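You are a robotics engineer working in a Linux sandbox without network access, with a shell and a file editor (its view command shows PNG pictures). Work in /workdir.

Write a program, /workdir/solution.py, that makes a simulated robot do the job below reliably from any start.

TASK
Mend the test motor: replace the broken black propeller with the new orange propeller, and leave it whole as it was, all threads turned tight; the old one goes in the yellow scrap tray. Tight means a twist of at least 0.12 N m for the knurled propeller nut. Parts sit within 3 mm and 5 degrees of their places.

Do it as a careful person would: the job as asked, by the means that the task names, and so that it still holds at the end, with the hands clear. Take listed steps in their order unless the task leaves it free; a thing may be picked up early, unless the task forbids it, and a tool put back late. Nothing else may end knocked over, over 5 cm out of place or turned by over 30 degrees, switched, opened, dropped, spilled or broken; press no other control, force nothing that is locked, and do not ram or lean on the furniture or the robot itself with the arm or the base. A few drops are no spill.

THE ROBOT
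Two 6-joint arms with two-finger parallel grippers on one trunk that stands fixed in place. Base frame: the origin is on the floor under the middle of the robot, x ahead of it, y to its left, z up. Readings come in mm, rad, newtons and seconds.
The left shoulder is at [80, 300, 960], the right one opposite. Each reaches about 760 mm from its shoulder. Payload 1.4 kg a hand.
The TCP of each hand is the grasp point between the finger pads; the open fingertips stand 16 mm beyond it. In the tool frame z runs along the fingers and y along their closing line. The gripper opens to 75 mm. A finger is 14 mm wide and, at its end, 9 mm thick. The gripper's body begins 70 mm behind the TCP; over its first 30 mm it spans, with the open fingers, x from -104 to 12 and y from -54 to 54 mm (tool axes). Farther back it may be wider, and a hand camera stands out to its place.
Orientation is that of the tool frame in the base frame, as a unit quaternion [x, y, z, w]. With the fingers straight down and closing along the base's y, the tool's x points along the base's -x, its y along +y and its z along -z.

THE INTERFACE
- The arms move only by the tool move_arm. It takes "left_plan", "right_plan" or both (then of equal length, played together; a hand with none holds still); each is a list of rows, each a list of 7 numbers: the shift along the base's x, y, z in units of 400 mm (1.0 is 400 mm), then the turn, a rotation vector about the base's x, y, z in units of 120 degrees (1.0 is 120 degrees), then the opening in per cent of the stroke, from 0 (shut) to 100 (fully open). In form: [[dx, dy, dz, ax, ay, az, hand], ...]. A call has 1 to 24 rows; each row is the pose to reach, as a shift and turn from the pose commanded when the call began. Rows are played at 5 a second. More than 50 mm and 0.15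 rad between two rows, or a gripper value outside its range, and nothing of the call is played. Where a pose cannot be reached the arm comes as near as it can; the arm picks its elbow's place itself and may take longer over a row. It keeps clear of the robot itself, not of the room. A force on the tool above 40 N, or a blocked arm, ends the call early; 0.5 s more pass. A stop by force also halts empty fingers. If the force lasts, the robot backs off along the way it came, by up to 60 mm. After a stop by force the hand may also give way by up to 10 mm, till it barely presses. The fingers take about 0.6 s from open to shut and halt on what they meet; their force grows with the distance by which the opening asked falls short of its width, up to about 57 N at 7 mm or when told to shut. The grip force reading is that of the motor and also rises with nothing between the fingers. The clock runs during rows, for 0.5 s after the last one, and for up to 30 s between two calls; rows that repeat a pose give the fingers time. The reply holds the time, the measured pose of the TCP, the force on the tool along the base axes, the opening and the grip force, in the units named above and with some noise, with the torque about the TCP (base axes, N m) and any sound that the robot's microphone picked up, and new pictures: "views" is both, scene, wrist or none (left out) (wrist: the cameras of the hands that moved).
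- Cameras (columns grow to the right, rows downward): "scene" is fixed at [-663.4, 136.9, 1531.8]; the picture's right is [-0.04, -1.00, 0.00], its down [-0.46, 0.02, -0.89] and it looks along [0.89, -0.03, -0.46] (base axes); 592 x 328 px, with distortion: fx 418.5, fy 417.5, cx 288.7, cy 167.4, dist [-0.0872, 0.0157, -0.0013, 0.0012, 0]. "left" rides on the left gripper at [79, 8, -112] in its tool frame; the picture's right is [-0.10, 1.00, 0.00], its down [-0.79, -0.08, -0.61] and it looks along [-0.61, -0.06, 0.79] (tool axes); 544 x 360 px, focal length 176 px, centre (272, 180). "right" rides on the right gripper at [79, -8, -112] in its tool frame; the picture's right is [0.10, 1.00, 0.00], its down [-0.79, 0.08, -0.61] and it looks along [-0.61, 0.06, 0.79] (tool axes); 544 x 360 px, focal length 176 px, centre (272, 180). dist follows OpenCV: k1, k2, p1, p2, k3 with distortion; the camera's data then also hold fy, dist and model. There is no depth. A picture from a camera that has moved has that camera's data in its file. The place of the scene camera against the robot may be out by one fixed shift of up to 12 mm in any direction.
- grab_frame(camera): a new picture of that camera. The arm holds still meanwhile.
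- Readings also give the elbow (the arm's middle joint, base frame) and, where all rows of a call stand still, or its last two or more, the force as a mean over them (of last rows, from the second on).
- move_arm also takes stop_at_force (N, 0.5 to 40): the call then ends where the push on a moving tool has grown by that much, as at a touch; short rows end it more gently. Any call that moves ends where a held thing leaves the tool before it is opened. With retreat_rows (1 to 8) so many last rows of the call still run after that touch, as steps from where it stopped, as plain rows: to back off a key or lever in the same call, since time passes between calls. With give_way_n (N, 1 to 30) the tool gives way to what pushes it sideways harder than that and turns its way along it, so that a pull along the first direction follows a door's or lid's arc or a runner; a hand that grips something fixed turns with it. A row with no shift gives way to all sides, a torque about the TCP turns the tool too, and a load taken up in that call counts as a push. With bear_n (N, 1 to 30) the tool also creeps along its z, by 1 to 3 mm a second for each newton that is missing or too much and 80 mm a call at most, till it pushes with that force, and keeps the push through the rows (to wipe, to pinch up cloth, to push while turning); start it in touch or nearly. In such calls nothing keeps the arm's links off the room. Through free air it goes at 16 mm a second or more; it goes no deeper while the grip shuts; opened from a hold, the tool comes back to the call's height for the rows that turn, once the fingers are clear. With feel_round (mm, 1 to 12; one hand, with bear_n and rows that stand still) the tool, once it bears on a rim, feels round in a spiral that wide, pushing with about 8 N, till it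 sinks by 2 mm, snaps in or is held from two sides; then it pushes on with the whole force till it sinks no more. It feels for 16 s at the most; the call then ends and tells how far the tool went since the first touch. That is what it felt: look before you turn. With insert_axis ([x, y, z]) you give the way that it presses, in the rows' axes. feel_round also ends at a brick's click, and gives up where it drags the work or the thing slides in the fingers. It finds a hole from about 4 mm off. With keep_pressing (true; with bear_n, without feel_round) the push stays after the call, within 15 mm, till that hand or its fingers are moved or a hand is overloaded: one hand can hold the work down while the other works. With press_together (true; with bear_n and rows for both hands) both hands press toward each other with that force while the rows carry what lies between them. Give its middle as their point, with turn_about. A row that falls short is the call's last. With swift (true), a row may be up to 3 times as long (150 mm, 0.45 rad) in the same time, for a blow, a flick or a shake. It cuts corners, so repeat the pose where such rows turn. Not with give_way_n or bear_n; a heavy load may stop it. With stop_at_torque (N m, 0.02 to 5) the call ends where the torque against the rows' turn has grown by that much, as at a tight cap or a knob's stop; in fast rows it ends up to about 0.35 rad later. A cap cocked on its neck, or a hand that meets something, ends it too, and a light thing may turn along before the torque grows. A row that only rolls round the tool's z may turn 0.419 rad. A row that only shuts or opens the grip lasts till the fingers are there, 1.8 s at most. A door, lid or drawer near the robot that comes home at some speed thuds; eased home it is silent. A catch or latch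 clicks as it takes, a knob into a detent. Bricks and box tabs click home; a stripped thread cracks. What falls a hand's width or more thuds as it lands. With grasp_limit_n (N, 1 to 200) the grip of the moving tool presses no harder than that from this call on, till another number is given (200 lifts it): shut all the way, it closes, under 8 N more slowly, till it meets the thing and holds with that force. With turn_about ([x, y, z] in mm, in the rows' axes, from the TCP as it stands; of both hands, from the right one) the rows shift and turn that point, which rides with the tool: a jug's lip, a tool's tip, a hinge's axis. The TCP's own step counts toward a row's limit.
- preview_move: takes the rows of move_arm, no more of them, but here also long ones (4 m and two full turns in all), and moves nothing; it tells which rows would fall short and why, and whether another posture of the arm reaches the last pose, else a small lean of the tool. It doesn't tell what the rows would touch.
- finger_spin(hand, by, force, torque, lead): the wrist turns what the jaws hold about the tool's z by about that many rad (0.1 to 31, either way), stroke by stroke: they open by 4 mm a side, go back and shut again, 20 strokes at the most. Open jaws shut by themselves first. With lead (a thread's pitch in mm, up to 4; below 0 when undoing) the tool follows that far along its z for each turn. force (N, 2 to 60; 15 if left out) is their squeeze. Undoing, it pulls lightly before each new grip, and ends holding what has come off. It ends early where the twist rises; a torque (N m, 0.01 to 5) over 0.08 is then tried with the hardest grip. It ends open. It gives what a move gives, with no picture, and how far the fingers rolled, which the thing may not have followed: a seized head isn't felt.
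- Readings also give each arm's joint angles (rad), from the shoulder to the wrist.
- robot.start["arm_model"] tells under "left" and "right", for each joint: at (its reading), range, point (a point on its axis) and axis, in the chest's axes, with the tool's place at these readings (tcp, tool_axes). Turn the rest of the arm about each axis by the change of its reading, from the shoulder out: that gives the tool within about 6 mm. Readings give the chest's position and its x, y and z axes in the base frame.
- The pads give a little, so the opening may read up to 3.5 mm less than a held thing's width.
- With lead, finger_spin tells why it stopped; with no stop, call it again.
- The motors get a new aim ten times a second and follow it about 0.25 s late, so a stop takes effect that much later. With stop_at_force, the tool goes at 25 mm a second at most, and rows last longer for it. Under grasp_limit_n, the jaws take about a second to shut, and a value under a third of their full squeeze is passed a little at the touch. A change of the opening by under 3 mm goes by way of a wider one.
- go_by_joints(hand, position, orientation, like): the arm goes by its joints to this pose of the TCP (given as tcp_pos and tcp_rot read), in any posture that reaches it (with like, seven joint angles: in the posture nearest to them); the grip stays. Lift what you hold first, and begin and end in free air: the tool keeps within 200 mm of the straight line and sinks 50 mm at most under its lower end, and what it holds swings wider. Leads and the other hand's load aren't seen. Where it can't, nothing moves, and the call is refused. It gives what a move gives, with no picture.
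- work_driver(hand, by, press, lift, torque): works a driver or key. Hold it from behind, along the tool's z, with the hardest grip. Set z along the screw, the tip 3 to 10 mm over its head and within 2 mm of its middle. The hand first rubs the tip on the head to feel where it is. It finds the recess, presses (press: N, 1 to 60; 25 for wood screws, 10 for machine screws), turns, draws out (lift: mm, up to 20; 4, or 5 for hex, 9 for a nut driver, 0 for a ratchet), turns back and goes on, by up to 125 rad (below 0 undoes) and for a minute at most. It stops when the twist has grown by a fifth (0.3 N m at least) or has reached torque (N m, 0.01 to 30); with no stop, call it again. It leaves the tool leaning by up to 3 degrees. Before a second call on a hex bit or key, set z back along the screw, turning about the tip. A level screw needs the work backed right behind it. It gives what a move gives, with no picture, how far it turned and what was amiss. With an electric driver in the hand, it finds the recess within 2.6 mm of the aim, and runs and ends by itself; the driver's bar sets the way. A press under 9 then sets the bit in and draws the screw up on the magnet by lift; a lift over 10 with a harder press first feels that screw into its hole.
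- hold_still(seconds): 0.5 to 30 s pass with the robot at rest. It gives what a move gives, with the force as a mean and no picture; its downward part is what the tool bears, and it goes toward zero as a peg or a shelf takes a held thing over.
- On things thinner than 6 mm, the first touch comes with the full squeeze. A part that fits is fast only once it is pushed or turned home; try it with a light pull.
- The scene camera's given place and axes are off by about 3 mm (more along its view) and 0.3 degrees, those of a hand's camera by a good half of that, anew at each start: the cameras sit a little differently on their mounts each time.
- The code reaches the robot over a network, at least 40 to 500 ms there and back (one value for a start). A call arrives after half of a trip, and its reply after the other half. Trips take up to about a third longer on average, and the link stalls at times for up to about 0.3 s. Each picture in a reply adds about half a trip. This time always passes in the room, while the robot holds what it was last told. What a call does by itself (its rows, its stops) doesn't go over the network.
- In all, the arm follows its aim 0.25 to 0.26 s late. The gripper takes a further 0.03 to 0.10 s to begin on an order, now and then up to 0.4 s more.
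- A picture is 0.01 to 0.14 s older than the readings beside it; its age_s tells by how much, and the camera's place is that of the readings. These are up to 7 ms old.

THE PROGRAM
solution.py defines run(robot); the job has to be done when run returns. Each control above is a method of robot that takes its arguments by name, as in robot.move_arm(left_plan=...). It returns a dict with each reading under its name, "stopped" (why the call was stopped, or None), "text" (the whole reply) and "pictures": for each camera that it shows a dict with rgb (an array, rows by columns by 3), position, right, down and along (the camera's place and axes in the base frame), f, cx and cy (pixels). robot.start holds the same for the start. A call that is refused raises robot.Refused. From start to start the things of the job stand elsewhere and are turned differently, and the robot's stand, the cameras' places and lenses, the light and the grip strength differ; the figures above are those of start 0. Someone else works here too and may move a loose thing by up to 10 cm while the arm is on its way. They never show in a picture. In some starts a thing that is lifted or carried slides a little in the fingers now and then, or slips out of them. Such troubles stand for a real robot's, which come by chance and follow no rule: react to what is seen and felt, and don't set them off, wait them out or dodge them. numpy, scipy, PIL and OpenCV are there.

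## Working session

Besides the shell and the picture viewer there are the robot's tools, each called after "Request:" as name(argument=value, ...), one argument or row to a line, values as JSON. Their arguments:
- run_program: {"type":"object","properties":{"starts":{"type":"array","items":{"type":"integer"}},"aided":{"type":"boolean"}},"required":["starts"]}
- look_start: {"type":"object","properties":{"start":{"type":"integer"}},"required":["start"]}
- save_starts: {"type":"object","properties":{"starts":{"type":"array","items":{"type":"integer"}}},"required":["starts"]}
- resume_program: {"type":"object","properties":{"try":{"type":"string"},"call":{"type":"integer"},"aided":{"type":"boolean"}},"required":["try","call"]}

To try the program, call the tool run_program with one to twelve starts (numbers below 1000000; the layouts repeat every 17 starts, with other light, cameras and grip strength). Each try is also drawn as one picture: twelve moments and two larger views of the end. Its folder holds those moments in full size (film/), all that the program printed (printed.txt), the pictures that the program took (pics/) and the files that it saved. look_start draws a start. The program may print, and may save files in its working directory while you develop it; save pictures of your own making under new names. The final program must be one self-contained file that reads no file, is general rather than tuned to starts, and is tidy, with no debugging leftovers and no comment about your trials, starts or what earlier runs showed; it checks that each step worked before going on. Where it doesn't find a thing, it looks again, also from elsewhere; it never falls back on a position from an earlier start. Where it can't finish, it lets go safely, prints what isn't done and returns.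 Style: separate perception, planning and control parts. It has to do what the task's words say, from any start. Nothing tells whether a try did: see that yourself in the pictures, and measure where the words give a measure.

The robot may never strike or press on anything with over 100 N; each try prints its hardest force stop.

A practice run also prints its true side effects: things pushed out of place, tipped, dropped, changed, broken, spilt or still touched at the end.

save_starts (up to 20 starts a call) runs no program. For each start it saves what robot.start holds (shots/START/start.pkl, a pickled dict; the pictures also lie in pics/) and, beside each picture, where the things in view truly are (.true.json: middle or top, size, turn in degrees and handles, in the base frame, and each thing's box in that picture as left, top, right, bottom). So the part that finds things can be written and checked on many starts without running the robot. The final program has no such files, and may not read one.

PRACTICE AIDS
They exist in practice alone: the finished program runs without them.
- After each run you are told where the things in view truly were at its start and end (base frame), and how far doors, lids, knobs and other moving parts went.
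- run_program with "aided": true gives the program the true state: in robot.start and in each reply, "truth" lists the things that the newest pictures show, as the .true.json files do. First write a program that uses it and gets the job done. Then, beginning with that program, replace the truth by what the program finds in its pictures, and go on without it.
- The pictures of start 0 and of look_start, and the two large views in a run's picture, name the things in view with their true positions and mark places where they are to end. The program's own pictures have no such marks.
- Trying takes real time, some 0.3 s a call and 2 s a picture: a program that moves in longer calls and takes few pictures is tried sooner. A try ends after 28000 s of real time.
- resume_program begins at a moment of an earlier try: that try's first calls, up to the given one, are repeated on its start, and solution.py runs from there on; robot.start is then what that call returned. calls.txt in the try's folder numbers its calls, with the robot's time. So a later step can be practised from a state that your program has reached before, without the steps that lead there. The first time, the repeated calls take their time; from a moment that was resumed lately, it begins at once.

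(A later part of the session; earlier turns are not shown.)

```bash
cd /workdir; ls; wc -l src/*; cat src/a_geometry.py src/b_shapes.py
```

```text
dev
pics
runs
shots
solution.py
src
start0
      0 src/__pycache__
    167 src/a_geometry.py
    155 src/b_shapes.py
    485 src/c_perception.py
    264 src/d_planning.py
    224 src/e_control.py
    578 src/f_job.py
   1873 total
"""Mend the test motor: swap its broken black propeller for the orange one.

Lengths are in mm and angles in rad. Once the motor stand has been found, all
places are given in its frame: the origin lies on the table under the shaft,
x points away from the label and z up.
"""
from collections import namedtuple
from copy import copy
from dataclasses import dataclass
from functools import cached_property, lru_cache
from itertools import product

import cv2
import numpy as np
from scipy.linalg import block_diag

# =============================================================================
# Geometry
# =============================================================================

UP = np.array([0.0, 0.0, 1.0])
FINGERS_DOWN = np.diag([-1.0, 1.0, -1.0])


def norm(vectors):
    return np.linalg.norm(vectors, axis=-1)


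def unit(vector):
    return np.asarray(vector, float) / max(norm(vector), 1e-9)


def turn(vector):
    """Rotation matrix of a rotation vector."""
    return cv2.Rodrigues(np.asarray(vector, float))[0]


def rotvec(matrix):
    return cv2.Rodrigues(np.asarray(matrix, float))[0][:, 0]


def pose(place=(0, 0, 0), axes=np.eye(3)):
    frame = np.zeros((4, 4))
    frame[:3, :3], frame[:3, 3], frame[3, 3] = axes, place, 1
    return frame


def level(place, yaw=0.0):
    """Pose of an upright thing."""
    return pose(place, turn(UP * yaw))


def grasp(place, yaw):
    """Pose of the tool with the fingers straight down and the hand's bulk toward `yaw`."""
    return pose(place, turn(UP * yaw) @ FINGERS_DOWN)


def inverse(frame):
    return pose(-frame[:3, :3].T @ frame[:3, 3], frame[:3, :3].T)


def carry(frame, points):
    return np.asarray(points, float) @ frame[:3, :3].T + frame[:3, 3]


def raised(frame, height):
    return pose(UP * height) @ frame


def nudge(step):
    """Pose of a six-vector: a shift and a rotation vector."""
    return pose(step[:3], turn(step[3:]))


def twist(frame):
    return np.r_[frame[:3, 3], rotvec(frame[:3, :3])]


def between(start, end, share):
    swing = rotvec(end[:3, :3] @ start[:3, :3].T)
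    return pose(start[:3, 3] + share * (end - start)[:3, 3], turn(share * swing) @ start[:3, :3])


def heading(vector):
    return np.arctan2(vector[1], vector[0])


def wrap(angle, period=2 * np.pi):
    return (angle + period / 2) % period - period / 2


def tilt(frame):
    """Angle between a frame's z and the vertical."""
    return np.arccos(np.clip(frame[2, 2], -1, 1))


def angle_between(first, second):
    return norm(rotvec(first[:3, :3].T @ second[:3, :3]))


def spread(*sigmas):
    return np.diag(np.square(sigmas, dtype=float))


def in_own_axes(frame, covariance):
    """The covariance of a pose, turned from the room's axes to its own."""
    axes = block_diag(frame[:3, :3], frame[:3, :3])
    return axes.T @ covariance @ axes


def box(x0, x1, y0, y1, z0, z1):
    return np.array([(x, y, z) for x in (x0, x1) for y in (y0, y1) for z in (z0, z1)], float)


def lathe(*profile, count=40):
    """Points of a solid of revolution about z, from (radius, height) pairs."""
    angles = np.arange(count) * 2 * np.pi / count
    return np.concatenate([np.c_[r * np.cos(angles), r * np.sin(angles), np.full(count, z)]
                           for r, z in profile])


class Chain:
    """Kinematics of one arm, in the base frame."""

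    JOINTS = [0, 1, 3, 4, 5, 6]
    WEIGHTS = np.array([1, 1, 1, 200, 200, 200.0])

    def __init__(self, start, side):
        model, chest = start["arm_model"][side], np.array(start["chest position"])
        self.home = np.array(model["at"])[self.JOINTS]
        self.limits = np.array(model["range"])[self.JOINTS]
        self.points = np.array(model["point"])[self.JOINTS] + chest
        self.axes = np.array([unit(model["axis"][joint]) for joint in self.JOINTS])
        self.tool = pose(model["tcp"] + chest, turn(rotvec(np.transpose(model["tool_axes"]))))

    def motion(self, joints):
        """The tool's pose and its Jacobian."""
        rotation, shift, points, axes = np.eye(3), np.zeros(3), [], []
        for point, axis, angle in zip(self.points, self.axes, joints - self.home):
            points.append(rotation @ point + shift)
            axes.append(rotation @ axis)
            rotation = rotation @ turn(axis * angle)
            shift = points[-1] - rotation @ point
        tool = pose(shift, rotation) @ self.tool
        axes, levers = np.array(axes).T, (tool[:3, 3] - points).T
        return tool, np.vstack([axes[[1, 2, 0]] * levers[[2, 0, 1]] - axes[[2, 0, 1]] * levers[[1, 2, 0]], axes])

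    def pose(self, joints):
        return self.motion(joints)[0]

    def solve(self, goal, joints):
        """The joint angles near `joints` that reach a pose, or None."""
        misses = []
        while len(misses) < 8 or misses[-1] < 0.9 * misses[-5]:
            tool, jacobian = self.motion(joints)
            miss = np.append((goal - tool)[:3, 3], rotvec(goal[:3, :3] @ tool[:3, :3].T)) * self.WEIGHTS
            misses.append(norm(miss))
            if misses[-1] < 0.02:
                return joints
            jacobian = jacobian * self.WEIGHTS[:, None]
            step = np.linalg.solve(jacobian.T @ jacobian + 4 * np.eye(6), jacobian.T @ miss)
            joints = joints + step * min(1, 0.4 / np.abs(step).max())
        return None

    def margin(self, joints):
        """How far the joints are from their limits."""
        return min((joints - self.limits[:, 0]).min(), (self.limits[:, 1] - joints).min())


# =============================================================================
# What the things look like
# =============================================================================

# A shape is a list of convex pieces, the later ones in front. `cue` names the
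# colour that fades at a piece's outline; a piece without one only hides others.
# A `line` is an open outline, given point by point.
Piece = namedtuple("Piece", "points cue line", defaults=(None, False))


@dataclass(eq=False)
class Part:
    """A loose thing. Its origin is the middle of its underside."""

    name: str
    shape: list
    colour: str
    period: float = 0.0     # the turn after which it looks the same; 0 if it is round
    width: float = 0.0      # between the fingers
    hold: float = 0.0       # height of the TCP over its underside
    seat: float = 0.0       # height of its underside on the motor
    squeeze: float = 25.0   # grip force in N
    topple: float = 0.0     # its tilt when it lies on its side
    rights: float = 0.0     # the tilt from which it falls back upright
    thickness: float = 0.0  # between its faces, if it looks the same either way up

    @cached_property
    def points(self):
        return np.concatenate([piece.points for piece in self.shape])

    @cached_property
    def middle(self):
        return UP * self.points[:, 2].max() / 2

    def yaws(self, step):
        """The yaws at which it looks different when upright."""
        return np.arange(0, max(self.period, step / 2), step)

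    def resting(self, axes):
        """Its pose on the table, its middle over the origin, when it is turned to `axes`."""
        return pose(-np.r_[(axes @ self.middle)[:2], (self.points @ axes[2]).min()], axes)

    def facing(self, place, direction):
        """Of the poses that look like `place`, one whose top is toward a direction."""
        if self.thickness and place[:3, 2] @ direction < 0:
            return place @ pose(UP * self.thickness, turn([np.pi, 0, 0]))
        return place


def propeller(cue, short=np.inf):
    """A propeller with its blades along x; the one toward -x may be broken off `short`."""
    stations = np.array([9, 16, 28, 42, 58, 74, 88, 97, 102.3])
    chords = np.array([4.8, 6.3, 8.9, 10.15, 9.87, 8.2, 5.86, 3.77, 2.0])
    pitch = np.interp(stations, [9, 45, 101], [0.51, BLADE_PITCH, 0.2])
    across = np.c_[0 * chords, chords * np.cos(pitch), chords * np.sin(pitch)]
    blade = np.concatenate([np.outer(stations, [1, 0, 0]) + UP * BLADE_HEIGHT + edge * across for edge in (-1, 1)])
    return [Piece(blade, cue), Piece(blade[blade[:, 0] <= short] * [-1, -1, 1], cue),
            Piece(lathe((8.85, 0), (8.85, 11)), cue),
            Piece(box(7, 11, -3, 3, 3, 8)), Piece(box(-11, -7, -3, 3, 3, 8))]


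TABLE_HEIGHT = 740.0
BASE_HEIGHT = 7.3
SHAFT_TOP = 128.0
NUT_TOP = 121.0
THREAD_TOP = 115.0
THREAD_PITCH = 1.0
HOLDER_HEIGHT = 26.0
TRAY_FLOOR = 4.0
BLADE_PITCH = 0.32
BLADE_HEIGHT = 5.35
FINGERTIP = 17.0
FULL_OPENING = 75.0

LABEL = Piece(box(-46, -33.5, -34.9, 34.9, BASE_HEIGHT, BASE_HEIGHT), "yellow")
STAND = [
    Piece(box(-50, 50, -60, 60, BASE_HEIGHT, BASE_HEIGHT), "bright"),
    LABEL,
    *[Piece(box(x - 3, x + 3, y - 3, y + 3, 6, 46)) for x in (-22, 22) for y in (-22, 22)],
    Piece(box(-27.3, 27.9, -27.6, 27.6, 44.4, 47.7), "dark"),
    Piece(box(22, 52, -17, 17, 20, 58)),
    Piece(lathe((21, 50), (21, 84), (8, 92))),
    Piece(lathe((11.3, 92), (11.3, 98))),
    Piece(lathe((3.15, 98), (3.15, SHAFT_TOP))),
]
BASE = Piece(box(-50, 50, -60, 60, -10, BASE_HEIGHT))
HOLDER = [Piece(box(-40, 40, -25, 25, -10, 12)), Piece(lathe((9, 12), (9, HOLDER_HEIGHT), (3, 39)))]
ROBOT_FRONT = [Piece(box(-200, 178, -450, 450, 770, 870))]
TRAY_WALLS = [Piece(box(*span, 0, 30)) for span in ((-126, 126, -50, -43), (-126, 126, 43, 50),
                                                    (-126, -120, -50, 50), (120, 126, -50, 50))]

CONE = Part("nose cone", [Piece(lathe((17.3, 0.4), (17.2, 16), (15.3, 24), (12.9, 30), (9.8, 35),
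                                      (6.5, 39), (4.1, 41), (0.5, 42)), "red")],
            "red", width=34.5, hold=20.0, seat=110.0, squeeze=45.0, topple=1.9, rights=0.72)
NUT = Part("nut", [Piece(lathe((10.7, 0), (11.5, 0.8), (11.5, 11.2), (10.7, 12)), "brass")],
           "brass", width=23.0, hold=19.5, seat=109.0, squeeze=40.0, topple=1.57, rights=0.87, thickness=12.0)
HUB = dict(width=17.7, hold=19.8, seat=98.0, topple=1.47, rights=0.8, thickness=11.0)
OLD = Part("black propeller", propeller("dark", short=80), "dark", 2 * np.pi, **HUB)
NEW = Part("orange propeller", propeller("orange"), "orange", np.pi, **HUB)
TRAY = Part("scrap tray", [Piece(np.concatenate([
    lathe((10, z), count=16) + [x * (length - 10), y * (width - 10), 0]
    for length, width, z in ((125, 45.5, 0), (125.5, 49.6, 30)) for x in (-1, 1) for y in (-1, 1)]), "yellow")],
    "yellow", np.pi)

# The left hand's fingers as its camera sees them when fully open, in the tool frame.
FINGER_OUTLINES = (
    np.array([[6.0, -62.22, -54.78], [6.23, -58.19, -45.98], [6.29, -50.15, -27.28],
              [6.1, -43.95, -10.97], [6.16, -42.4, -0.91], [5.94, -40.88, 8.97],
              [5.2, -40.1, 15.17], [3.08, -39.01, 17.09], [-0.05, -38.53, 16.45],
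              [-4.49, -37.6, 13.64], [-17.26, -37.86, 1.67], [-26.92, -37.86, -13.06],
              [-35.49, -37.74, -26.09], [-44.86, -37.57, -41.12]]),
    np.array([[6.39, 60.37, -61.57], [6.22, 59.54, -49.4], [6.03, 51.41, -29.84],
              [6.06, 44.26, -12.79], [5.87, 42.4, -0.93], [5.58, 40.82, 8.84],
              [4.76, 40.45, 15.04], [3.47, 38.61, 17.56], [-0.08, 37.92, 16.66],
              [-4.01, 37.01, 12.17], [-15.57, 36.77, -2.18], [-21.94, 36.93, -11.89],
              [-27.51, 37.07, -20.5], [-34.87, 37.13, -32.92]]),
)


def finger_outlines(side, opening):
    mirror = [1, 1 if side == "left" else -1, 1]
    return [(points + [0, sign * (opening - FULL_OPENING) / 2, 0]) * mirror
            for points, sign in zip(FINGER_OUTLINES, (-1, 1))]


@lru_cache(maxsize=None)
def hand_points(opening):
    """Points all over the fingers, the hand and its camera, in the tool frame."""
    depths = np.array([FINGERTIP, 11, 3, -6, -16, -26, -34, -42])
    backs = np.interp(-depths, [-FINGERTIP, 6, 26, 42], [-4, -25, -52, -85])
    thicknesses = np.interp(-depths, [-FINGERTIP, 11, 42], [2, 7, 20])
    fingers = [(x, side * (opening / 2 + out), z) for z, back, thickness in zip(depths, backs, thicknesses)
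               for x in np.arange(6, back - 5, -10) for out in (0, thickness) for side in (-1, 1)]
    blocks = [np.mgrid[-104:12:9j, -54:54:9j, -88:-48:4j], np.mgrid[-78:-8:6j, -35:35:6j, -160:-100:5j],
              np.mgrid[10:94:7j, -24:24:4j, -132:-102:3j]]
    return np.concatenate([fingers] + [block.reshape(3, -1).T for block in blocks])


def placed(frame, shape):
    return [piece._replace(points=carry(frame, piece.points)) for piece in shape]


def gap(points, frame, shape):
    """The least distance from some points to the boxes round a shape's pieces; below 0 inside one."""
    points, least = carry(inverse(frame), points), np.inf
    for piece in shape:
        beyond = np.maximum(piece.points.min(0) - points, points - piece.points.max(0))
        least = min(least, (norm(np.maximum(beyond, 0)) + np.minimum(beyond.max(-1), 0)).min())
    return least


def plain(shape):
    return [piece._replace(cue=None) for piece in shape]wc: src/__pycache__: Is a directory
```

```bash
cd /workdir; cat src/c_perception.py
```

```text
# =============================================================================
# Perception
# =============================================================================

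# A shape fitted to a picture: its pose, what the picture tells about that pose
# (an information matrix), the share of its outline that was found, and in how many points.
Match = namedtuple("Match", "pose information score count", defaults=(np.zeros((6, 6)), 0.0, 0))

# The table round the stand, as a grid of cells.
CELL = 2.0
GRID = np.moveaxis(np.mgrid[-400:400:CELL, -400:400:CELL], 0, -1)


def cells_of(points):
    """The grid's indices under some points."""
    cells = np.clip(np.round((points[..., :2] - GRID[0, 0]) / CELL).astype(int), 0, len(GRID) - 1)
    return cells[..., 0], cells[..., 1]


def hull(pixels):
    return cv2.convexHull(pixels.astype(np.float32), returnPoints=False)[:, 0]


def grown(mask, pixels):
    return cv2.dilate(mask.astype(np.uint8), np.ones((2 * pixels + 1, 2 * pixels + 1))) > 0


def camera_pose(picture):
    axes = np.c_[picture["right"], picture["down"], picture["along"]]
    return pose(picture["position"], turn(rotvec(axes)))


class View:
    """A picture of a hand camera, with the camera's pose and what the hand hides."""

    def __init__(self, picture, camera):
        self.rgb, self.camera = picture["rgb"], camera
        self.focal, self.centre = picture["f"], np.array([picture["cx"], picture["cy"]]) - 0.5
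        self.size = np.array(self.rgb.shape[1::-1])
        self.hidden = np.zeros(self.rgb.shape[:2], bool)
        self.shows_stand = False

    @cached_property
    def colours(self):
        """Red, green and blue, balanced on the grey parts of the picture."""
        image = self.rgb.astype(np.float32)
        value = image.mean(2)
        grey = (value > 90) & (image.max(2) < 245) & (np.ptp(image, axis=2) < 0.25 * value)
        if grey.sum() > 500:
            image /= np.median(image[grey] / value[grey][:, None], axis=0)
        return image.transpose(2, 0, 1)

    @cached_property
    def cues(self):
        red, green, blue = self.colours
        value = (red + green + blue) / 3
        return {"bright": value, "dark": -value, "red": red - green, "orange": red - 0.7 * blue,
                "yellow": (red + green) / 2 - blue, "brass": 0.9 * green - 0.4 * red - blue}

    @cached_property
    def masks(self):
        red, green, blue = self.colours
        return {"red": (green < 0.5 * red) & (green - blue < 0.14 * red) & (red > 60),
                "orange": (green < 0.68 * red) & (green - blue > 0.14 * red) & (blue < 0.42 * red) & (red > 110),
                "yellow": (blue < 0.7 * green) & (green > 0.62 * red) & (red > 50),
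                "brass": (blue < 0.7 * green) & (green > 0.62 * red),
                "dark": (red < 90) & (green < 90) & (blue < 100)}

    def mask(self, colour):
        """The pixels of one colour."""
        return self.masks[colour] & ~self.hidden

    def blobs(self, colour, least):
        """Middle and area of each patch of a colour, the largest first."""
        _, _, stats, middles = cv2.connectedComponentsWithStats(self.mask(colour).astype(np.uint8))
        found = [(middle, area) for middle, area in zip(middles[1:], stats[1:, 4]) if area >= least]
        return sorted(found, key=lambda blob: -blob[1])

    def area(self, shape):
        mask = np.zeros(self.hidden.shape, np.uint8)
        for piece in shape:
            self.paint(mask, piece.points)
        return mask > 0

    def covered(self, frame, shape, colour):
        """The share of a shape's picture that shows a colour."""
        area = self.area(placed(frame, shape))
        return self.mask(colour)[area].sum() / max(area.sum(), 1)

    def lacks(self, part, place, others):
        """Whether a part's place is in plain sight, past the `others`, and the part is not there."""
        area = self.area(placed(place, part.shape))
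        free = area & ~self.hidden & ~self.area(others)
        middle = carry(place, part.middle)
        return (self.inside(self.project(middle)) and self.local(middle)[2] > 50 and free.sum() > 0.6 * area.sum()
                and self.mask(part.colour)[free].mean() < 0.15)

    def without(self, shape):
        """The same view with a shape's picture counted as hidden."""
        view = copy(self)
        view.hidden = self.hidden | grown(self.area(shape), 1)
        return view

    def hide_hand(self, tool, side, opening):
        mask = np.zeros(self.hidden.shape, np.uint8)
        for finger in finger_outlines(side, opening):
            root = [[8, finger[-1, 1], -70], [8, finger[0, 1], -72], [-100, finger[-1, 1], -50]]
            self.paint(mask, carry(tool, np.r_[finger, root]))
        body = np.r_[box(12, 12, -64, 64, -88, -70), box(-104, -104, -64, 64, -88, -48)]
        self.paint(mask, carry(tool, body))
        self.hidden |= grown(mask, 2)

    def paint(self, mask, points, value=1, border=1):
        pixels = self.project(points)
        polygon = np.round(pixels[hull(pixels)] * 8).astype(np.int32)
        cv2.fillPoly(mask, [polygon], value, shift=3)
        cv2.polylines(mask, [polygon], True, value, border, shift=3)

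    def local(self, points):
        return carry(inverse(self.camera), points)

    def project(self, points):
        seen = self.local(points)
        return seen[..., :2] / np.maximum(seen[..., 2:], 5) * self.focal + self.centre

    def ray(self, pixel):
        return self.camera[:3, :3] @ unit(np.r_[(pixel - self.centre) / self.focal, 1])

    def on_plane(self, pixel, height):
        """Where a pixel's ray meets a level plane."""
        ray = self.ray(pixel)
        return self.camera[:3, 3] + ray * (height - self.camera[2, 3]) / min(ray[2], -0.05)

    def inside(self, pixels):
        return ((pixels >= 3) & (pixels < self.size - 4)).all(-1)

    def sample(self, image, pixels):
        pixels = pixels.astype(np.float32)
        return cv2.remap(image, pixels[..., 0], pixels[..., 1], cv2.INTER_LINEAR,
                         borderMode=cv2.BORDER_REPLICATE)

    def from_above(self, image, height):
        """An image laid out on the grid at a height, and the cells that are in sight."""
        points = np.dstack([GRID, np.full(GRID.shape[:2], height)])
        pixels = self.project(points)
        seen = self.inside(pixels) & (self.local(points)[..., 2] > 30)
        seen &= self.sample(self.hidden.astype(np.float32), pixels) == 0
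        return self.sample(image.astype(np.float32), pixels), seen

    def outline(self, frame, shape):
        """Points on a shape's visible outline, their outward normals in the picture and their cues."""
        layers = np.zeros(self.hidden.shape, np.uint8)
        found = [(np.zeros((0, 3)), np.zeros((0, 2)), np.zeros(0, int))]
        for layer, piece in enumerate(shape, 1):
            points = carry(frame, piece.points)
            depth, pixels = self.local(points)[:, 2], self.project(points)
            if depth.min() < 10:
                continue
            self.paint(layers, points, layer, border=3)
            if piece.cue is None:
                continue
            if piece.line:
                way = 1 if cv2.contourArea(pixels.astype(np.float32), True) > 0 else -1
                order = np.arange(len(points))[::way]
            else:
                order = np.r_[hull(pixels), hull(pixels)[0]]
            sides = np.diff(pixels[order], axis=0)
            lengths = norm(sides)
            ends = np.r_[0, np.cumsum(lengths)]
            along = np.arange(1.0, ends[-1], 2.0)
            side = np.searchsorted(ends, along, "right") - 1
            share = (along - ends[side]) / lengths[side]
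            off_corner = (lengths[side] < 8) | (np.minimum(share, 1 - share) * lengths[side] > 1.5)
            side, share = side[off_corner], share[off_corner]
            first, second = order[side], order[side + 1]
            share = share / (share + (1 - share) * depth[second] / depth[first])
            found.append((piece.points[first] + (piece.points[second] - piece.points[first]) * share[:, None],
                          sides[side, ::-1] * [1, -1] / lengths[side, None], np.full(len(side), layer)))
        points, normals, layer = map(np.concatenate, zip(*found))
        pixels = np.round(self.project(carry(frame, points))).astype(int)
        layers[self.hidden] = 255
        seen = self.inside(pixels)
        seen[seen] = layers[pixels[seen, 1], pixels[seen, 0]] <= layer[seen]
        return points[seen], normals[seen], np.array([shape[k - 1].cue for k in layer[seen]])

    def edges(self, pixels, normals, cues, reach):
        """Distance along each normal to the nearest good edge, and that edge's strength."""
        steps = np.arange(-reach - 1, reach + 1.01, 0.25)
        lines = pixels[:, None] + steps[:, None] * normals[:, None]
        aside = 0.8 * normals[:, None, ::-1] * [1, -1]
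        profile = np.zeros(lines.shape[:2])
        for cue in set(cues):
            own = cues == cue
            profile[own] = np.mean([self.sample(self.cues[cue], lines[own] + k * aside[own])
                                    for k in (-1, 0, 1)], axis=0)
        fall, steps = profile[:, :-6] - profile[:, 6:], steps[3:-3]
        peaks = np.zeros_like(fall)
        peaks[:, 1:-1] = fall[:, 1:-1] * ((fall[:, 1:-1] >= fall[:, :-2]) & (fall[:, 1:-1] > fall[:, 2:]))
        best = (peaks * np.exp(-0.5 * (steps / reach) ** 2)).argmax(1)[:, None]
        strength = np.take_along_axis(peaks, best, 1)
        near = np.clip(best + np.arange(-4, 5), 0, len(steps) - 1)
        weights = np.maximum(np.take_along_axis(fall, near, 1) - 0.7 * strength, 0) + 1e-6
        return (weights * steps[near]).sum(1) / weights.sum(1), strength[:, 0]

    def slide(self, frame, shape, reach):
        """Shift a shape across the picture, by up to `reach` pixels, to where it fits best."""
        points, normals, cues = self.outline(frame, shape)
        if len(points) < 8:
            return frame
        pixels = self.project(carry(frame, points))
        steps = np.arange(-reach, reach + 0.1, 1.5)
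        shifts = np.stack(np.meshgrid(steps, steps), -1).reshape(-1, 2)
        support = np.zeros(len(shifts))
        for cue in set(cues):
            moved, out = pixels[cues == cue, None] + shifts, 1.5 * normals[cues == cue, None]
            fall = self.sample(self.cues[cue], moved - out) - self.sample(self.cues[cue], moved + out)
            support += np.clip(fall - 6, 0, 30).sum(0)
        shift = shifts[(support * (1 - 0.1 * (norm(shifts) / reach) ** 2)).argmax()]
        depth = self.local(carry(frame, points))[:, 2].mean()
        return pose(self.camera[:3, :2] @ shift * depth / self.focal) @ frame

    def fit(self, guess, shape, doubt, start=None, reaches=(5, 3, 2, 2), swell=(-0.2, 0.25)):
        """Fit a shape's outline to the picture.

        `doubt` is the covariance of `guess`, in its own axes. Light and blur make an
        outline swell or shrink; `swell` gives the mean and spread of that, in pixels.
        """
        frame, wider = guess if start is None else start, swell[0]
        prior = block_diag(np.linalg.inv(doubt), swell[1] ** -2)
        for reach in reaches:
            points, normals, cues = self.outline(frame, shape)
            if len(points) < 8:
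                return Match(frame)
            pixels = self.project(carry(frame, points))
            distance, strength = self.edges(pixels, normals, cues, reach)
            goals = pixels + distance[:, None] * normals
            for scale in (reach / 2, reach / 4, reach / 4):
                seen = self.local(carry(frame, points))
                miss = ((goals - self.project(carry(frame, points))) * normals).sum(1) - wider
                pull = np.c_[normals, -(normals * seen[:, :2]).sum(1) / seen[:, 2]] * self.focal / seen[:, 2:]
                pull = pull @ self.camera[:3, :3].T @ frame[:3, :3]
                slopes = np.c_[pull, np.cross(points, pull), np.ones(len(points))]
                weights = np.clip((strength - 5) / 15, 0, 1) / (1 + (miss / scale) ** 2)
                information = slopes.T @ (slopes * weights[:, None])
                push = slopes.T @ (weights * miss) - prior @ np.r_[twist(inverse(guess) @ frame), wider - swell[0]]
                step = np.linalg.solve(information + prior, push)
                frame, wider = frame @ nudge(step[:6]), wider + step[6]
        found = (np.abs(miss) < 0.8) & (strength > 8)
        blurred = np.outer(information[:6, 6], information[:6, 6]) / (information + prior)[6, 6]
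        return Match(frame, information[:6, :6] - blurred, found.mean(), found.sum())


def best(matches):
    return max(matches, key=lambda match: match.score, default=Match(None))


def measure_mount(picture, mount, side, opening):
    """The camera's true pose on the hand, from how it sees the fingers."""
    shape = [Piece(finger, "dark", True) for finger in finger_outlines(side, opening)]
    doubt = spread(2, 2, 2, 0.002, 0.002, 0.002)
    return inverse(View(picture, mount).fit(np.eye(4), shape, doubt, None, (8, 5, 3, 2), (0, 0.01)).pose) @ mount


def find_stand(view):
    """The motor stand in the base frame, from a red patch that may be its nose cone."""
    shape = STAND + placed(level(UP * CONE.seat), CONE.shape)
    middle, matches = CONE.seat + CONE.middle[2], []
    for pixel, area in view.blobs("red", 40):
        cone = view.on_plane(pixel, TABLE_HEIGHT + middle)
        size = np.sqrt(area) * view.local(cone)[2] / view.focal
        if not (20 < size < 55 and norm(cone[:2]) < 800):
            continue
        for yaw in np.radians(np.arange(0, 360, 15)):
            guess = level(cone - UP * middle, yaw)
            match = view.fit(guess, shape, spread(20, 20, 20, 0.06, 0.06, 0.15),
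                             view.slide(guess, STAND, 12), (8, 5, 3, 2))
            if view.covered(match.pose, [LABEL], "yellow") > 0.3:
                matches.append(match)
    return best(matches)


def recognise(view, part, guess, doubt, reach=12):
    """Fit a part where it is expected. The score is 0 unless its colour is there too."""
    match = best([view.fit(guess, part.shape, doubt),
                  view.fit(guess, part.shape, doubt, view.slide(guess, part.shape, reach), (8, 5, 3, 2, 2))])
    if match.count < 12 or view.covered(match.pose, part.shape, part.colour) < 0.3:
        return Match(guess)
    return match


def footprint(frame, shape, cells):
    """How far each cell of a square grid round the origin lies from under a shape."""
    outside = np.ones((cells, cells), np.uint8)
    for piece in placed(frame, shape):
        corners = piece.points[:, 1::-1] / CELL + cells // 2
        cv2.fillConvexPoly(outside, np.round(corners[hull(corners)]).astype(np.int32), 0)
    return CELL * cv2.distanceTransform(outside, cv2.DIST_L2, 5)


def likely_places(views, part, height):
    """Where the views together show most of a part's colour in its outline, as it stands at a height."""
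    layers = [view.from_above(view.mask(part.colour), height + part.middle[2]) for view in views]
    share = sum(colour * seen for colour, seen in layers) / (0.5 + sum(seen for _, seen in layers))
    yaws, answers = part.yaws(np.radians(5)), []
    for yaw in yaws:
        away = footprint(level(0, yaw), part.shape, 2 * int(norm(part.points).max() / CELL) + 15)
        under, around = away == 0, (away > 4) & (away < 13)
        answers.append(cv2.filter2D(share, -1, under / under.sum() - 0.7 * around / around.sum()))
    answer = np.max(answers, axis=0)
    for _ in range(3):
        cell = np.unravel_index(answer.argmax(), answer.shape)
        if answer[cell] > 0.12:
            yield level([*GRID[cell], height], yaws[np.argmax([layer[cell] for layer in answers])])
        answer[norm(GRID - GRID[cell]) < 25] = 0


def patches(views, part, place):
    """For each view, the pixels of a part at a place and those of its colour round there."""
    for view in views:
        area = view.area(placed(place, part.shape))
        yield view, area & ~view.hidden, view.mask(part.colour) & grown(area, 5)


def overlap(views, part, place):
    """How well a part at a place covers the patches of its colour there, over all views."""
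    counts = [(np.count_nonzero(area & colour), np.count_nonzero(area | colour))
              for _, area, colour in patches(views, part, place)]
    both, either = np.sum(counts, axis=0)
    return both / max(either, 1)


def centred(views, part, place):
    """A place shifted along the table to the middle of the patches of a part's colour."""
    shift, total, height = np.zeros(3), 1, carry(place, part.middle)[2]
    for view, area, colour in patches(views, part, place):
        weight = np.count_nonzero(area & colour)
        if weight:
            seen, drawn = (cv2.findNonZero(mask.astype(np.uint8)).mean((0, 1)) for mask in (colour, area))
            shift, total = shift + weight * (view.on_plane(seen, height) - view.on_plane(drawn, height)), total + weight
    return pose(shift / total) @ place


def ways_to_lie(views, part, place):
    """The poses in which a part may have come to rest where it would stand at `place`."""
    if part is TRAY:
        return [place]
    if part.period:
        turns = [turn([0, pitch, 0]) @ turn([roll, 0, 0])
                 for pitch in (0, -0.12, 0.12) for roll in (0, -0.6, 0.6, -part.topple, part.topple)]
        return [raised(place, step) @ part.resting(axes) for axes in turns for step in (0, BASE_HEIGHT)]
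    place = raised(place, BASE_HEIGHT * (gap(place[:3, 3], np.eye(4), [BASE]) < 3))
    turns = [np.eye(3)] + [turn(UP * yaw) @ turn([part.topple, 0, 0]) for yaw in np.radians(np.arange(0, 360, 20))]
    return [centred(views, part, place @ part.resting(axes)) for axes in turns]


def confirm(views, part, guess):
    """Refine a guess over several views. The score is that of the second best of them."""
    doubt = spread(8, 8, 4, 0.15, 0.05, 0.08) if part.period and part.topple else spread(8, 8, 4, 0.03, 0.03, 0.08)
    if not part.period:
        doubt = in_own_axes(guess, spread(8, 8, 4, 0.05, 0.05, 0.25))
    play = spread(1.5, 1.5, 1, 0.01, 0.01, 0.01)
    scores = []
    for view in 2 * views:
        match = recognise(view, part, guess, doubt + play, reach=6)
        if match.score > 0.5:
            step = twist(inverse(guess) @ match.pose)
            if step @ np.linalg.solve(doubt + play, step) < 25:
                guess, doubt = match.pose, np.linalg.inv(np.linalg.inv(doubt + play) + match.information)
            else:
                match = Match(guess)
        scores.append(match.score)
    return Match(part.facing(guess, UP), score=sorted([0.0] + scores[len(views):])[-2])


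def find_on_shaft(views, part):
    """A part on the shaft, however it is turned."""
    doubt = spread(1, 1, 2, 0.01, 0.01, 0.15)
    guesses = product((part.seat, part.seat + 5), part.yaws(np.radians(15)))
    matches = [views[-1].fit(level(UP * height, yaw), part.shape, doubt, reaches=(8, 5, 3, 2))
               for height, yaw in guesses]
    place = max(matches, key=lambda match: match.count).pose
    return best([confirm(views, part, place @ level(0, yaw)) for yaw in (0, np.pi)])


def search(views, part, others):
    """Look for a part on the table, past the `others`. Gives the matches, the likeliest by its colour first."""
    views, guesses = [view.without(others) for view in views], []
    heights = (0, HOLDER_HEIGHT) if part is NEW else (0,)
    for height in heights:
        for place in likely_places(views, part, height):
            ranked = [(overlap(views, part, guess), guess) for guess in ways_to_lie(views, part, place)]
            guesses += sorted(ranked, key=lambda option: -option[0])[:4]
    guesses.sort(key=lambda option: -option[0])
    least = 0.3 if part.period else 0.55
    matches = [confirm(views, part, guess) for share, guess in guesses[:8] if share > least - 0.15]
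    return [match for match in matches if overlap(views, part, match.pose) > least
            and -7 < carry(match.pose, part.points)[:, 2].min() < max(heights) + 14]


def bare_table(views):
    """The cells in which some view shows smooth table top, of the same grey as round the stand."""
    ring = (norm(GRID) > 85) & (norm(GRID) < 130)
    bare = np.zeros(GRID.shape[:2], bool)
    for view in views:
        image = np.log(cv2.GaussianBlur(view.colours.transpose(1, 2, 0).copy(), (0, 0), 1) + 20)
        rough = cv2.morphologyEx(image, cv2.MORPH_GRADIENT, np.ones((3, 3))).max(2)
        layers, seen = view.from_above(np.dstack([image, rough]), 0.0)
        if (ring & seen).sum() > 500:
            shade = layers[..., :3] - np.median(layers[ring & seen, :3], axis=0)
            bare |= seen & (layers[..., 3] < 0.06) & (np.ptp(shade, axis=2) < 0.1) & (np.abs(shade[..., 1]) < 0.4)
    bare = cv2.medianBlur(bare.astype(np.uint8), 5) & (footprint(np.eye(4), STAND, len(GRID)) > 0)
    _, patches = cv2.connectedComponents(cv2.morphologyEx(bare, cv2.MORPH_OPEN, np.ones((3, 3))), connectivity=4)
    return (patches > 0) & np.isin(patches, patches[ring])


class Calibration:
    """Where a hand truly is, in the frame of the stand.

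    The offsets of the six joint readings, the stand's place and yaw and a shift of
    the hand on its wrist are estimated from sights of the stand, those from
    postures like the present one counting most.
    """

    DOUBT = np.array([0.012, 0.012, 0.012, 0.06, 0.06, 0.06, 40, 40, 10, 0.1, 1.5, 1.5, 2.5])

    def __init__(self, chain, mount, stand=np.eye(4)):
        self.chain, self.mount, self.sights = chain, mount, []
        self.prior = np.r_[np.zeros(6), stand[:3, 3], heading(stand[:, 0]), np.zeros(3)]
        self.values = self.prior.copy()
        self.covariance = spread(*self.DOUBT)

    @property
    def base(self):
        return inverse(level(self.values[6:9], self.values[9]))

    @property
    def trunk(self):
        """The frame of the robot's body. The offsets turn the hand, but hardly move its TCP."""
        home = self.chain.home
        return self.base @ pose((self.chain.pose(home + self.offsets) - self.chain.pose(home))[:3, 3])

    @property
    def offsets(self):
        return self.values[:6]

    def tool(self, joints):
        return self.base @ self.chain.pose(joints + self.offsets) @ pose(self.values[10:])

    def joints(self, tool, near):
        """The readings at which the tool has a pose, or None."""
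        joints = self.chain.solve(inverse(self.base) @ tool @ pose(-self.values[10:]), near + self.offsets)
        return None if joints is None else joints - self.offsets

    def slopes(self, joints):
        """How the camera moves about the stand's origin as each estimated value grows."""
        tool, jacobian = self.chain.motion(joints + self.offsets)
        axes = self.base[:3, :3]
        spins = axes @ jacobian[3:]
        shifts = axes @ jacobian[:3] + np.cross(carry(self.base, tool[:3, 3]), spins.T).T
        return np.block([[shifts, -axes, np.zeros((3, 1)), axes @ tool[:3, :3]],
                         [spins, np.zeros((3, 3)), -UP[:, None], np.zeros((3, 3))]])

    def doubt(self, joints):
        """Covariance of the stand's apparent pose in a new picture."""
        slopes = self.slopes(joints)
        return (slopes @ self.covariance @ slopes.T + slopes[:, :6] @ slopes[:, :6].T * 0.006 ** 2
                + spread(0.5, 0.5, 0.5, 0.002, 0.002, 0.002))

    def add(self, joints, camera, match):
        """Take in where the stand was seen by a camera that was thought to be at `camera`."""
        self.sights.append((joints, inverse(camera) @ match.pose, match.information))
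        for _ in range(3):
            information = np.diag(self.DOUBT ** -2.0)
            push = information @ (self.prior - self.values)
            for age, (posture, stand, told) in enumerate(reversed(self.sights)):
                slopes = self.slopes(posture)
                play = 0.0003 + 0.0025 * np.sqrt(age) + 0.004 * min(norm(posture - joints), 1)
                noise = slopes[:, :6] @ slopes[:, :6].T * play ** 2 + spread(0.1, 0.1, 0.1, 1e-3, 1e-3, 1e-3)
                weight = told @ np.linalg.inv(np.eye(6) + noise @ told)
                information += slopes.T @ weight @ slopes
                push -= slopes.T @ weight @ twist(self.tool(posture) @ self.mount @ stand)
            self.covariance = np.linalg.inv(information)
            self.values = self.values + self.covariance @ push
```

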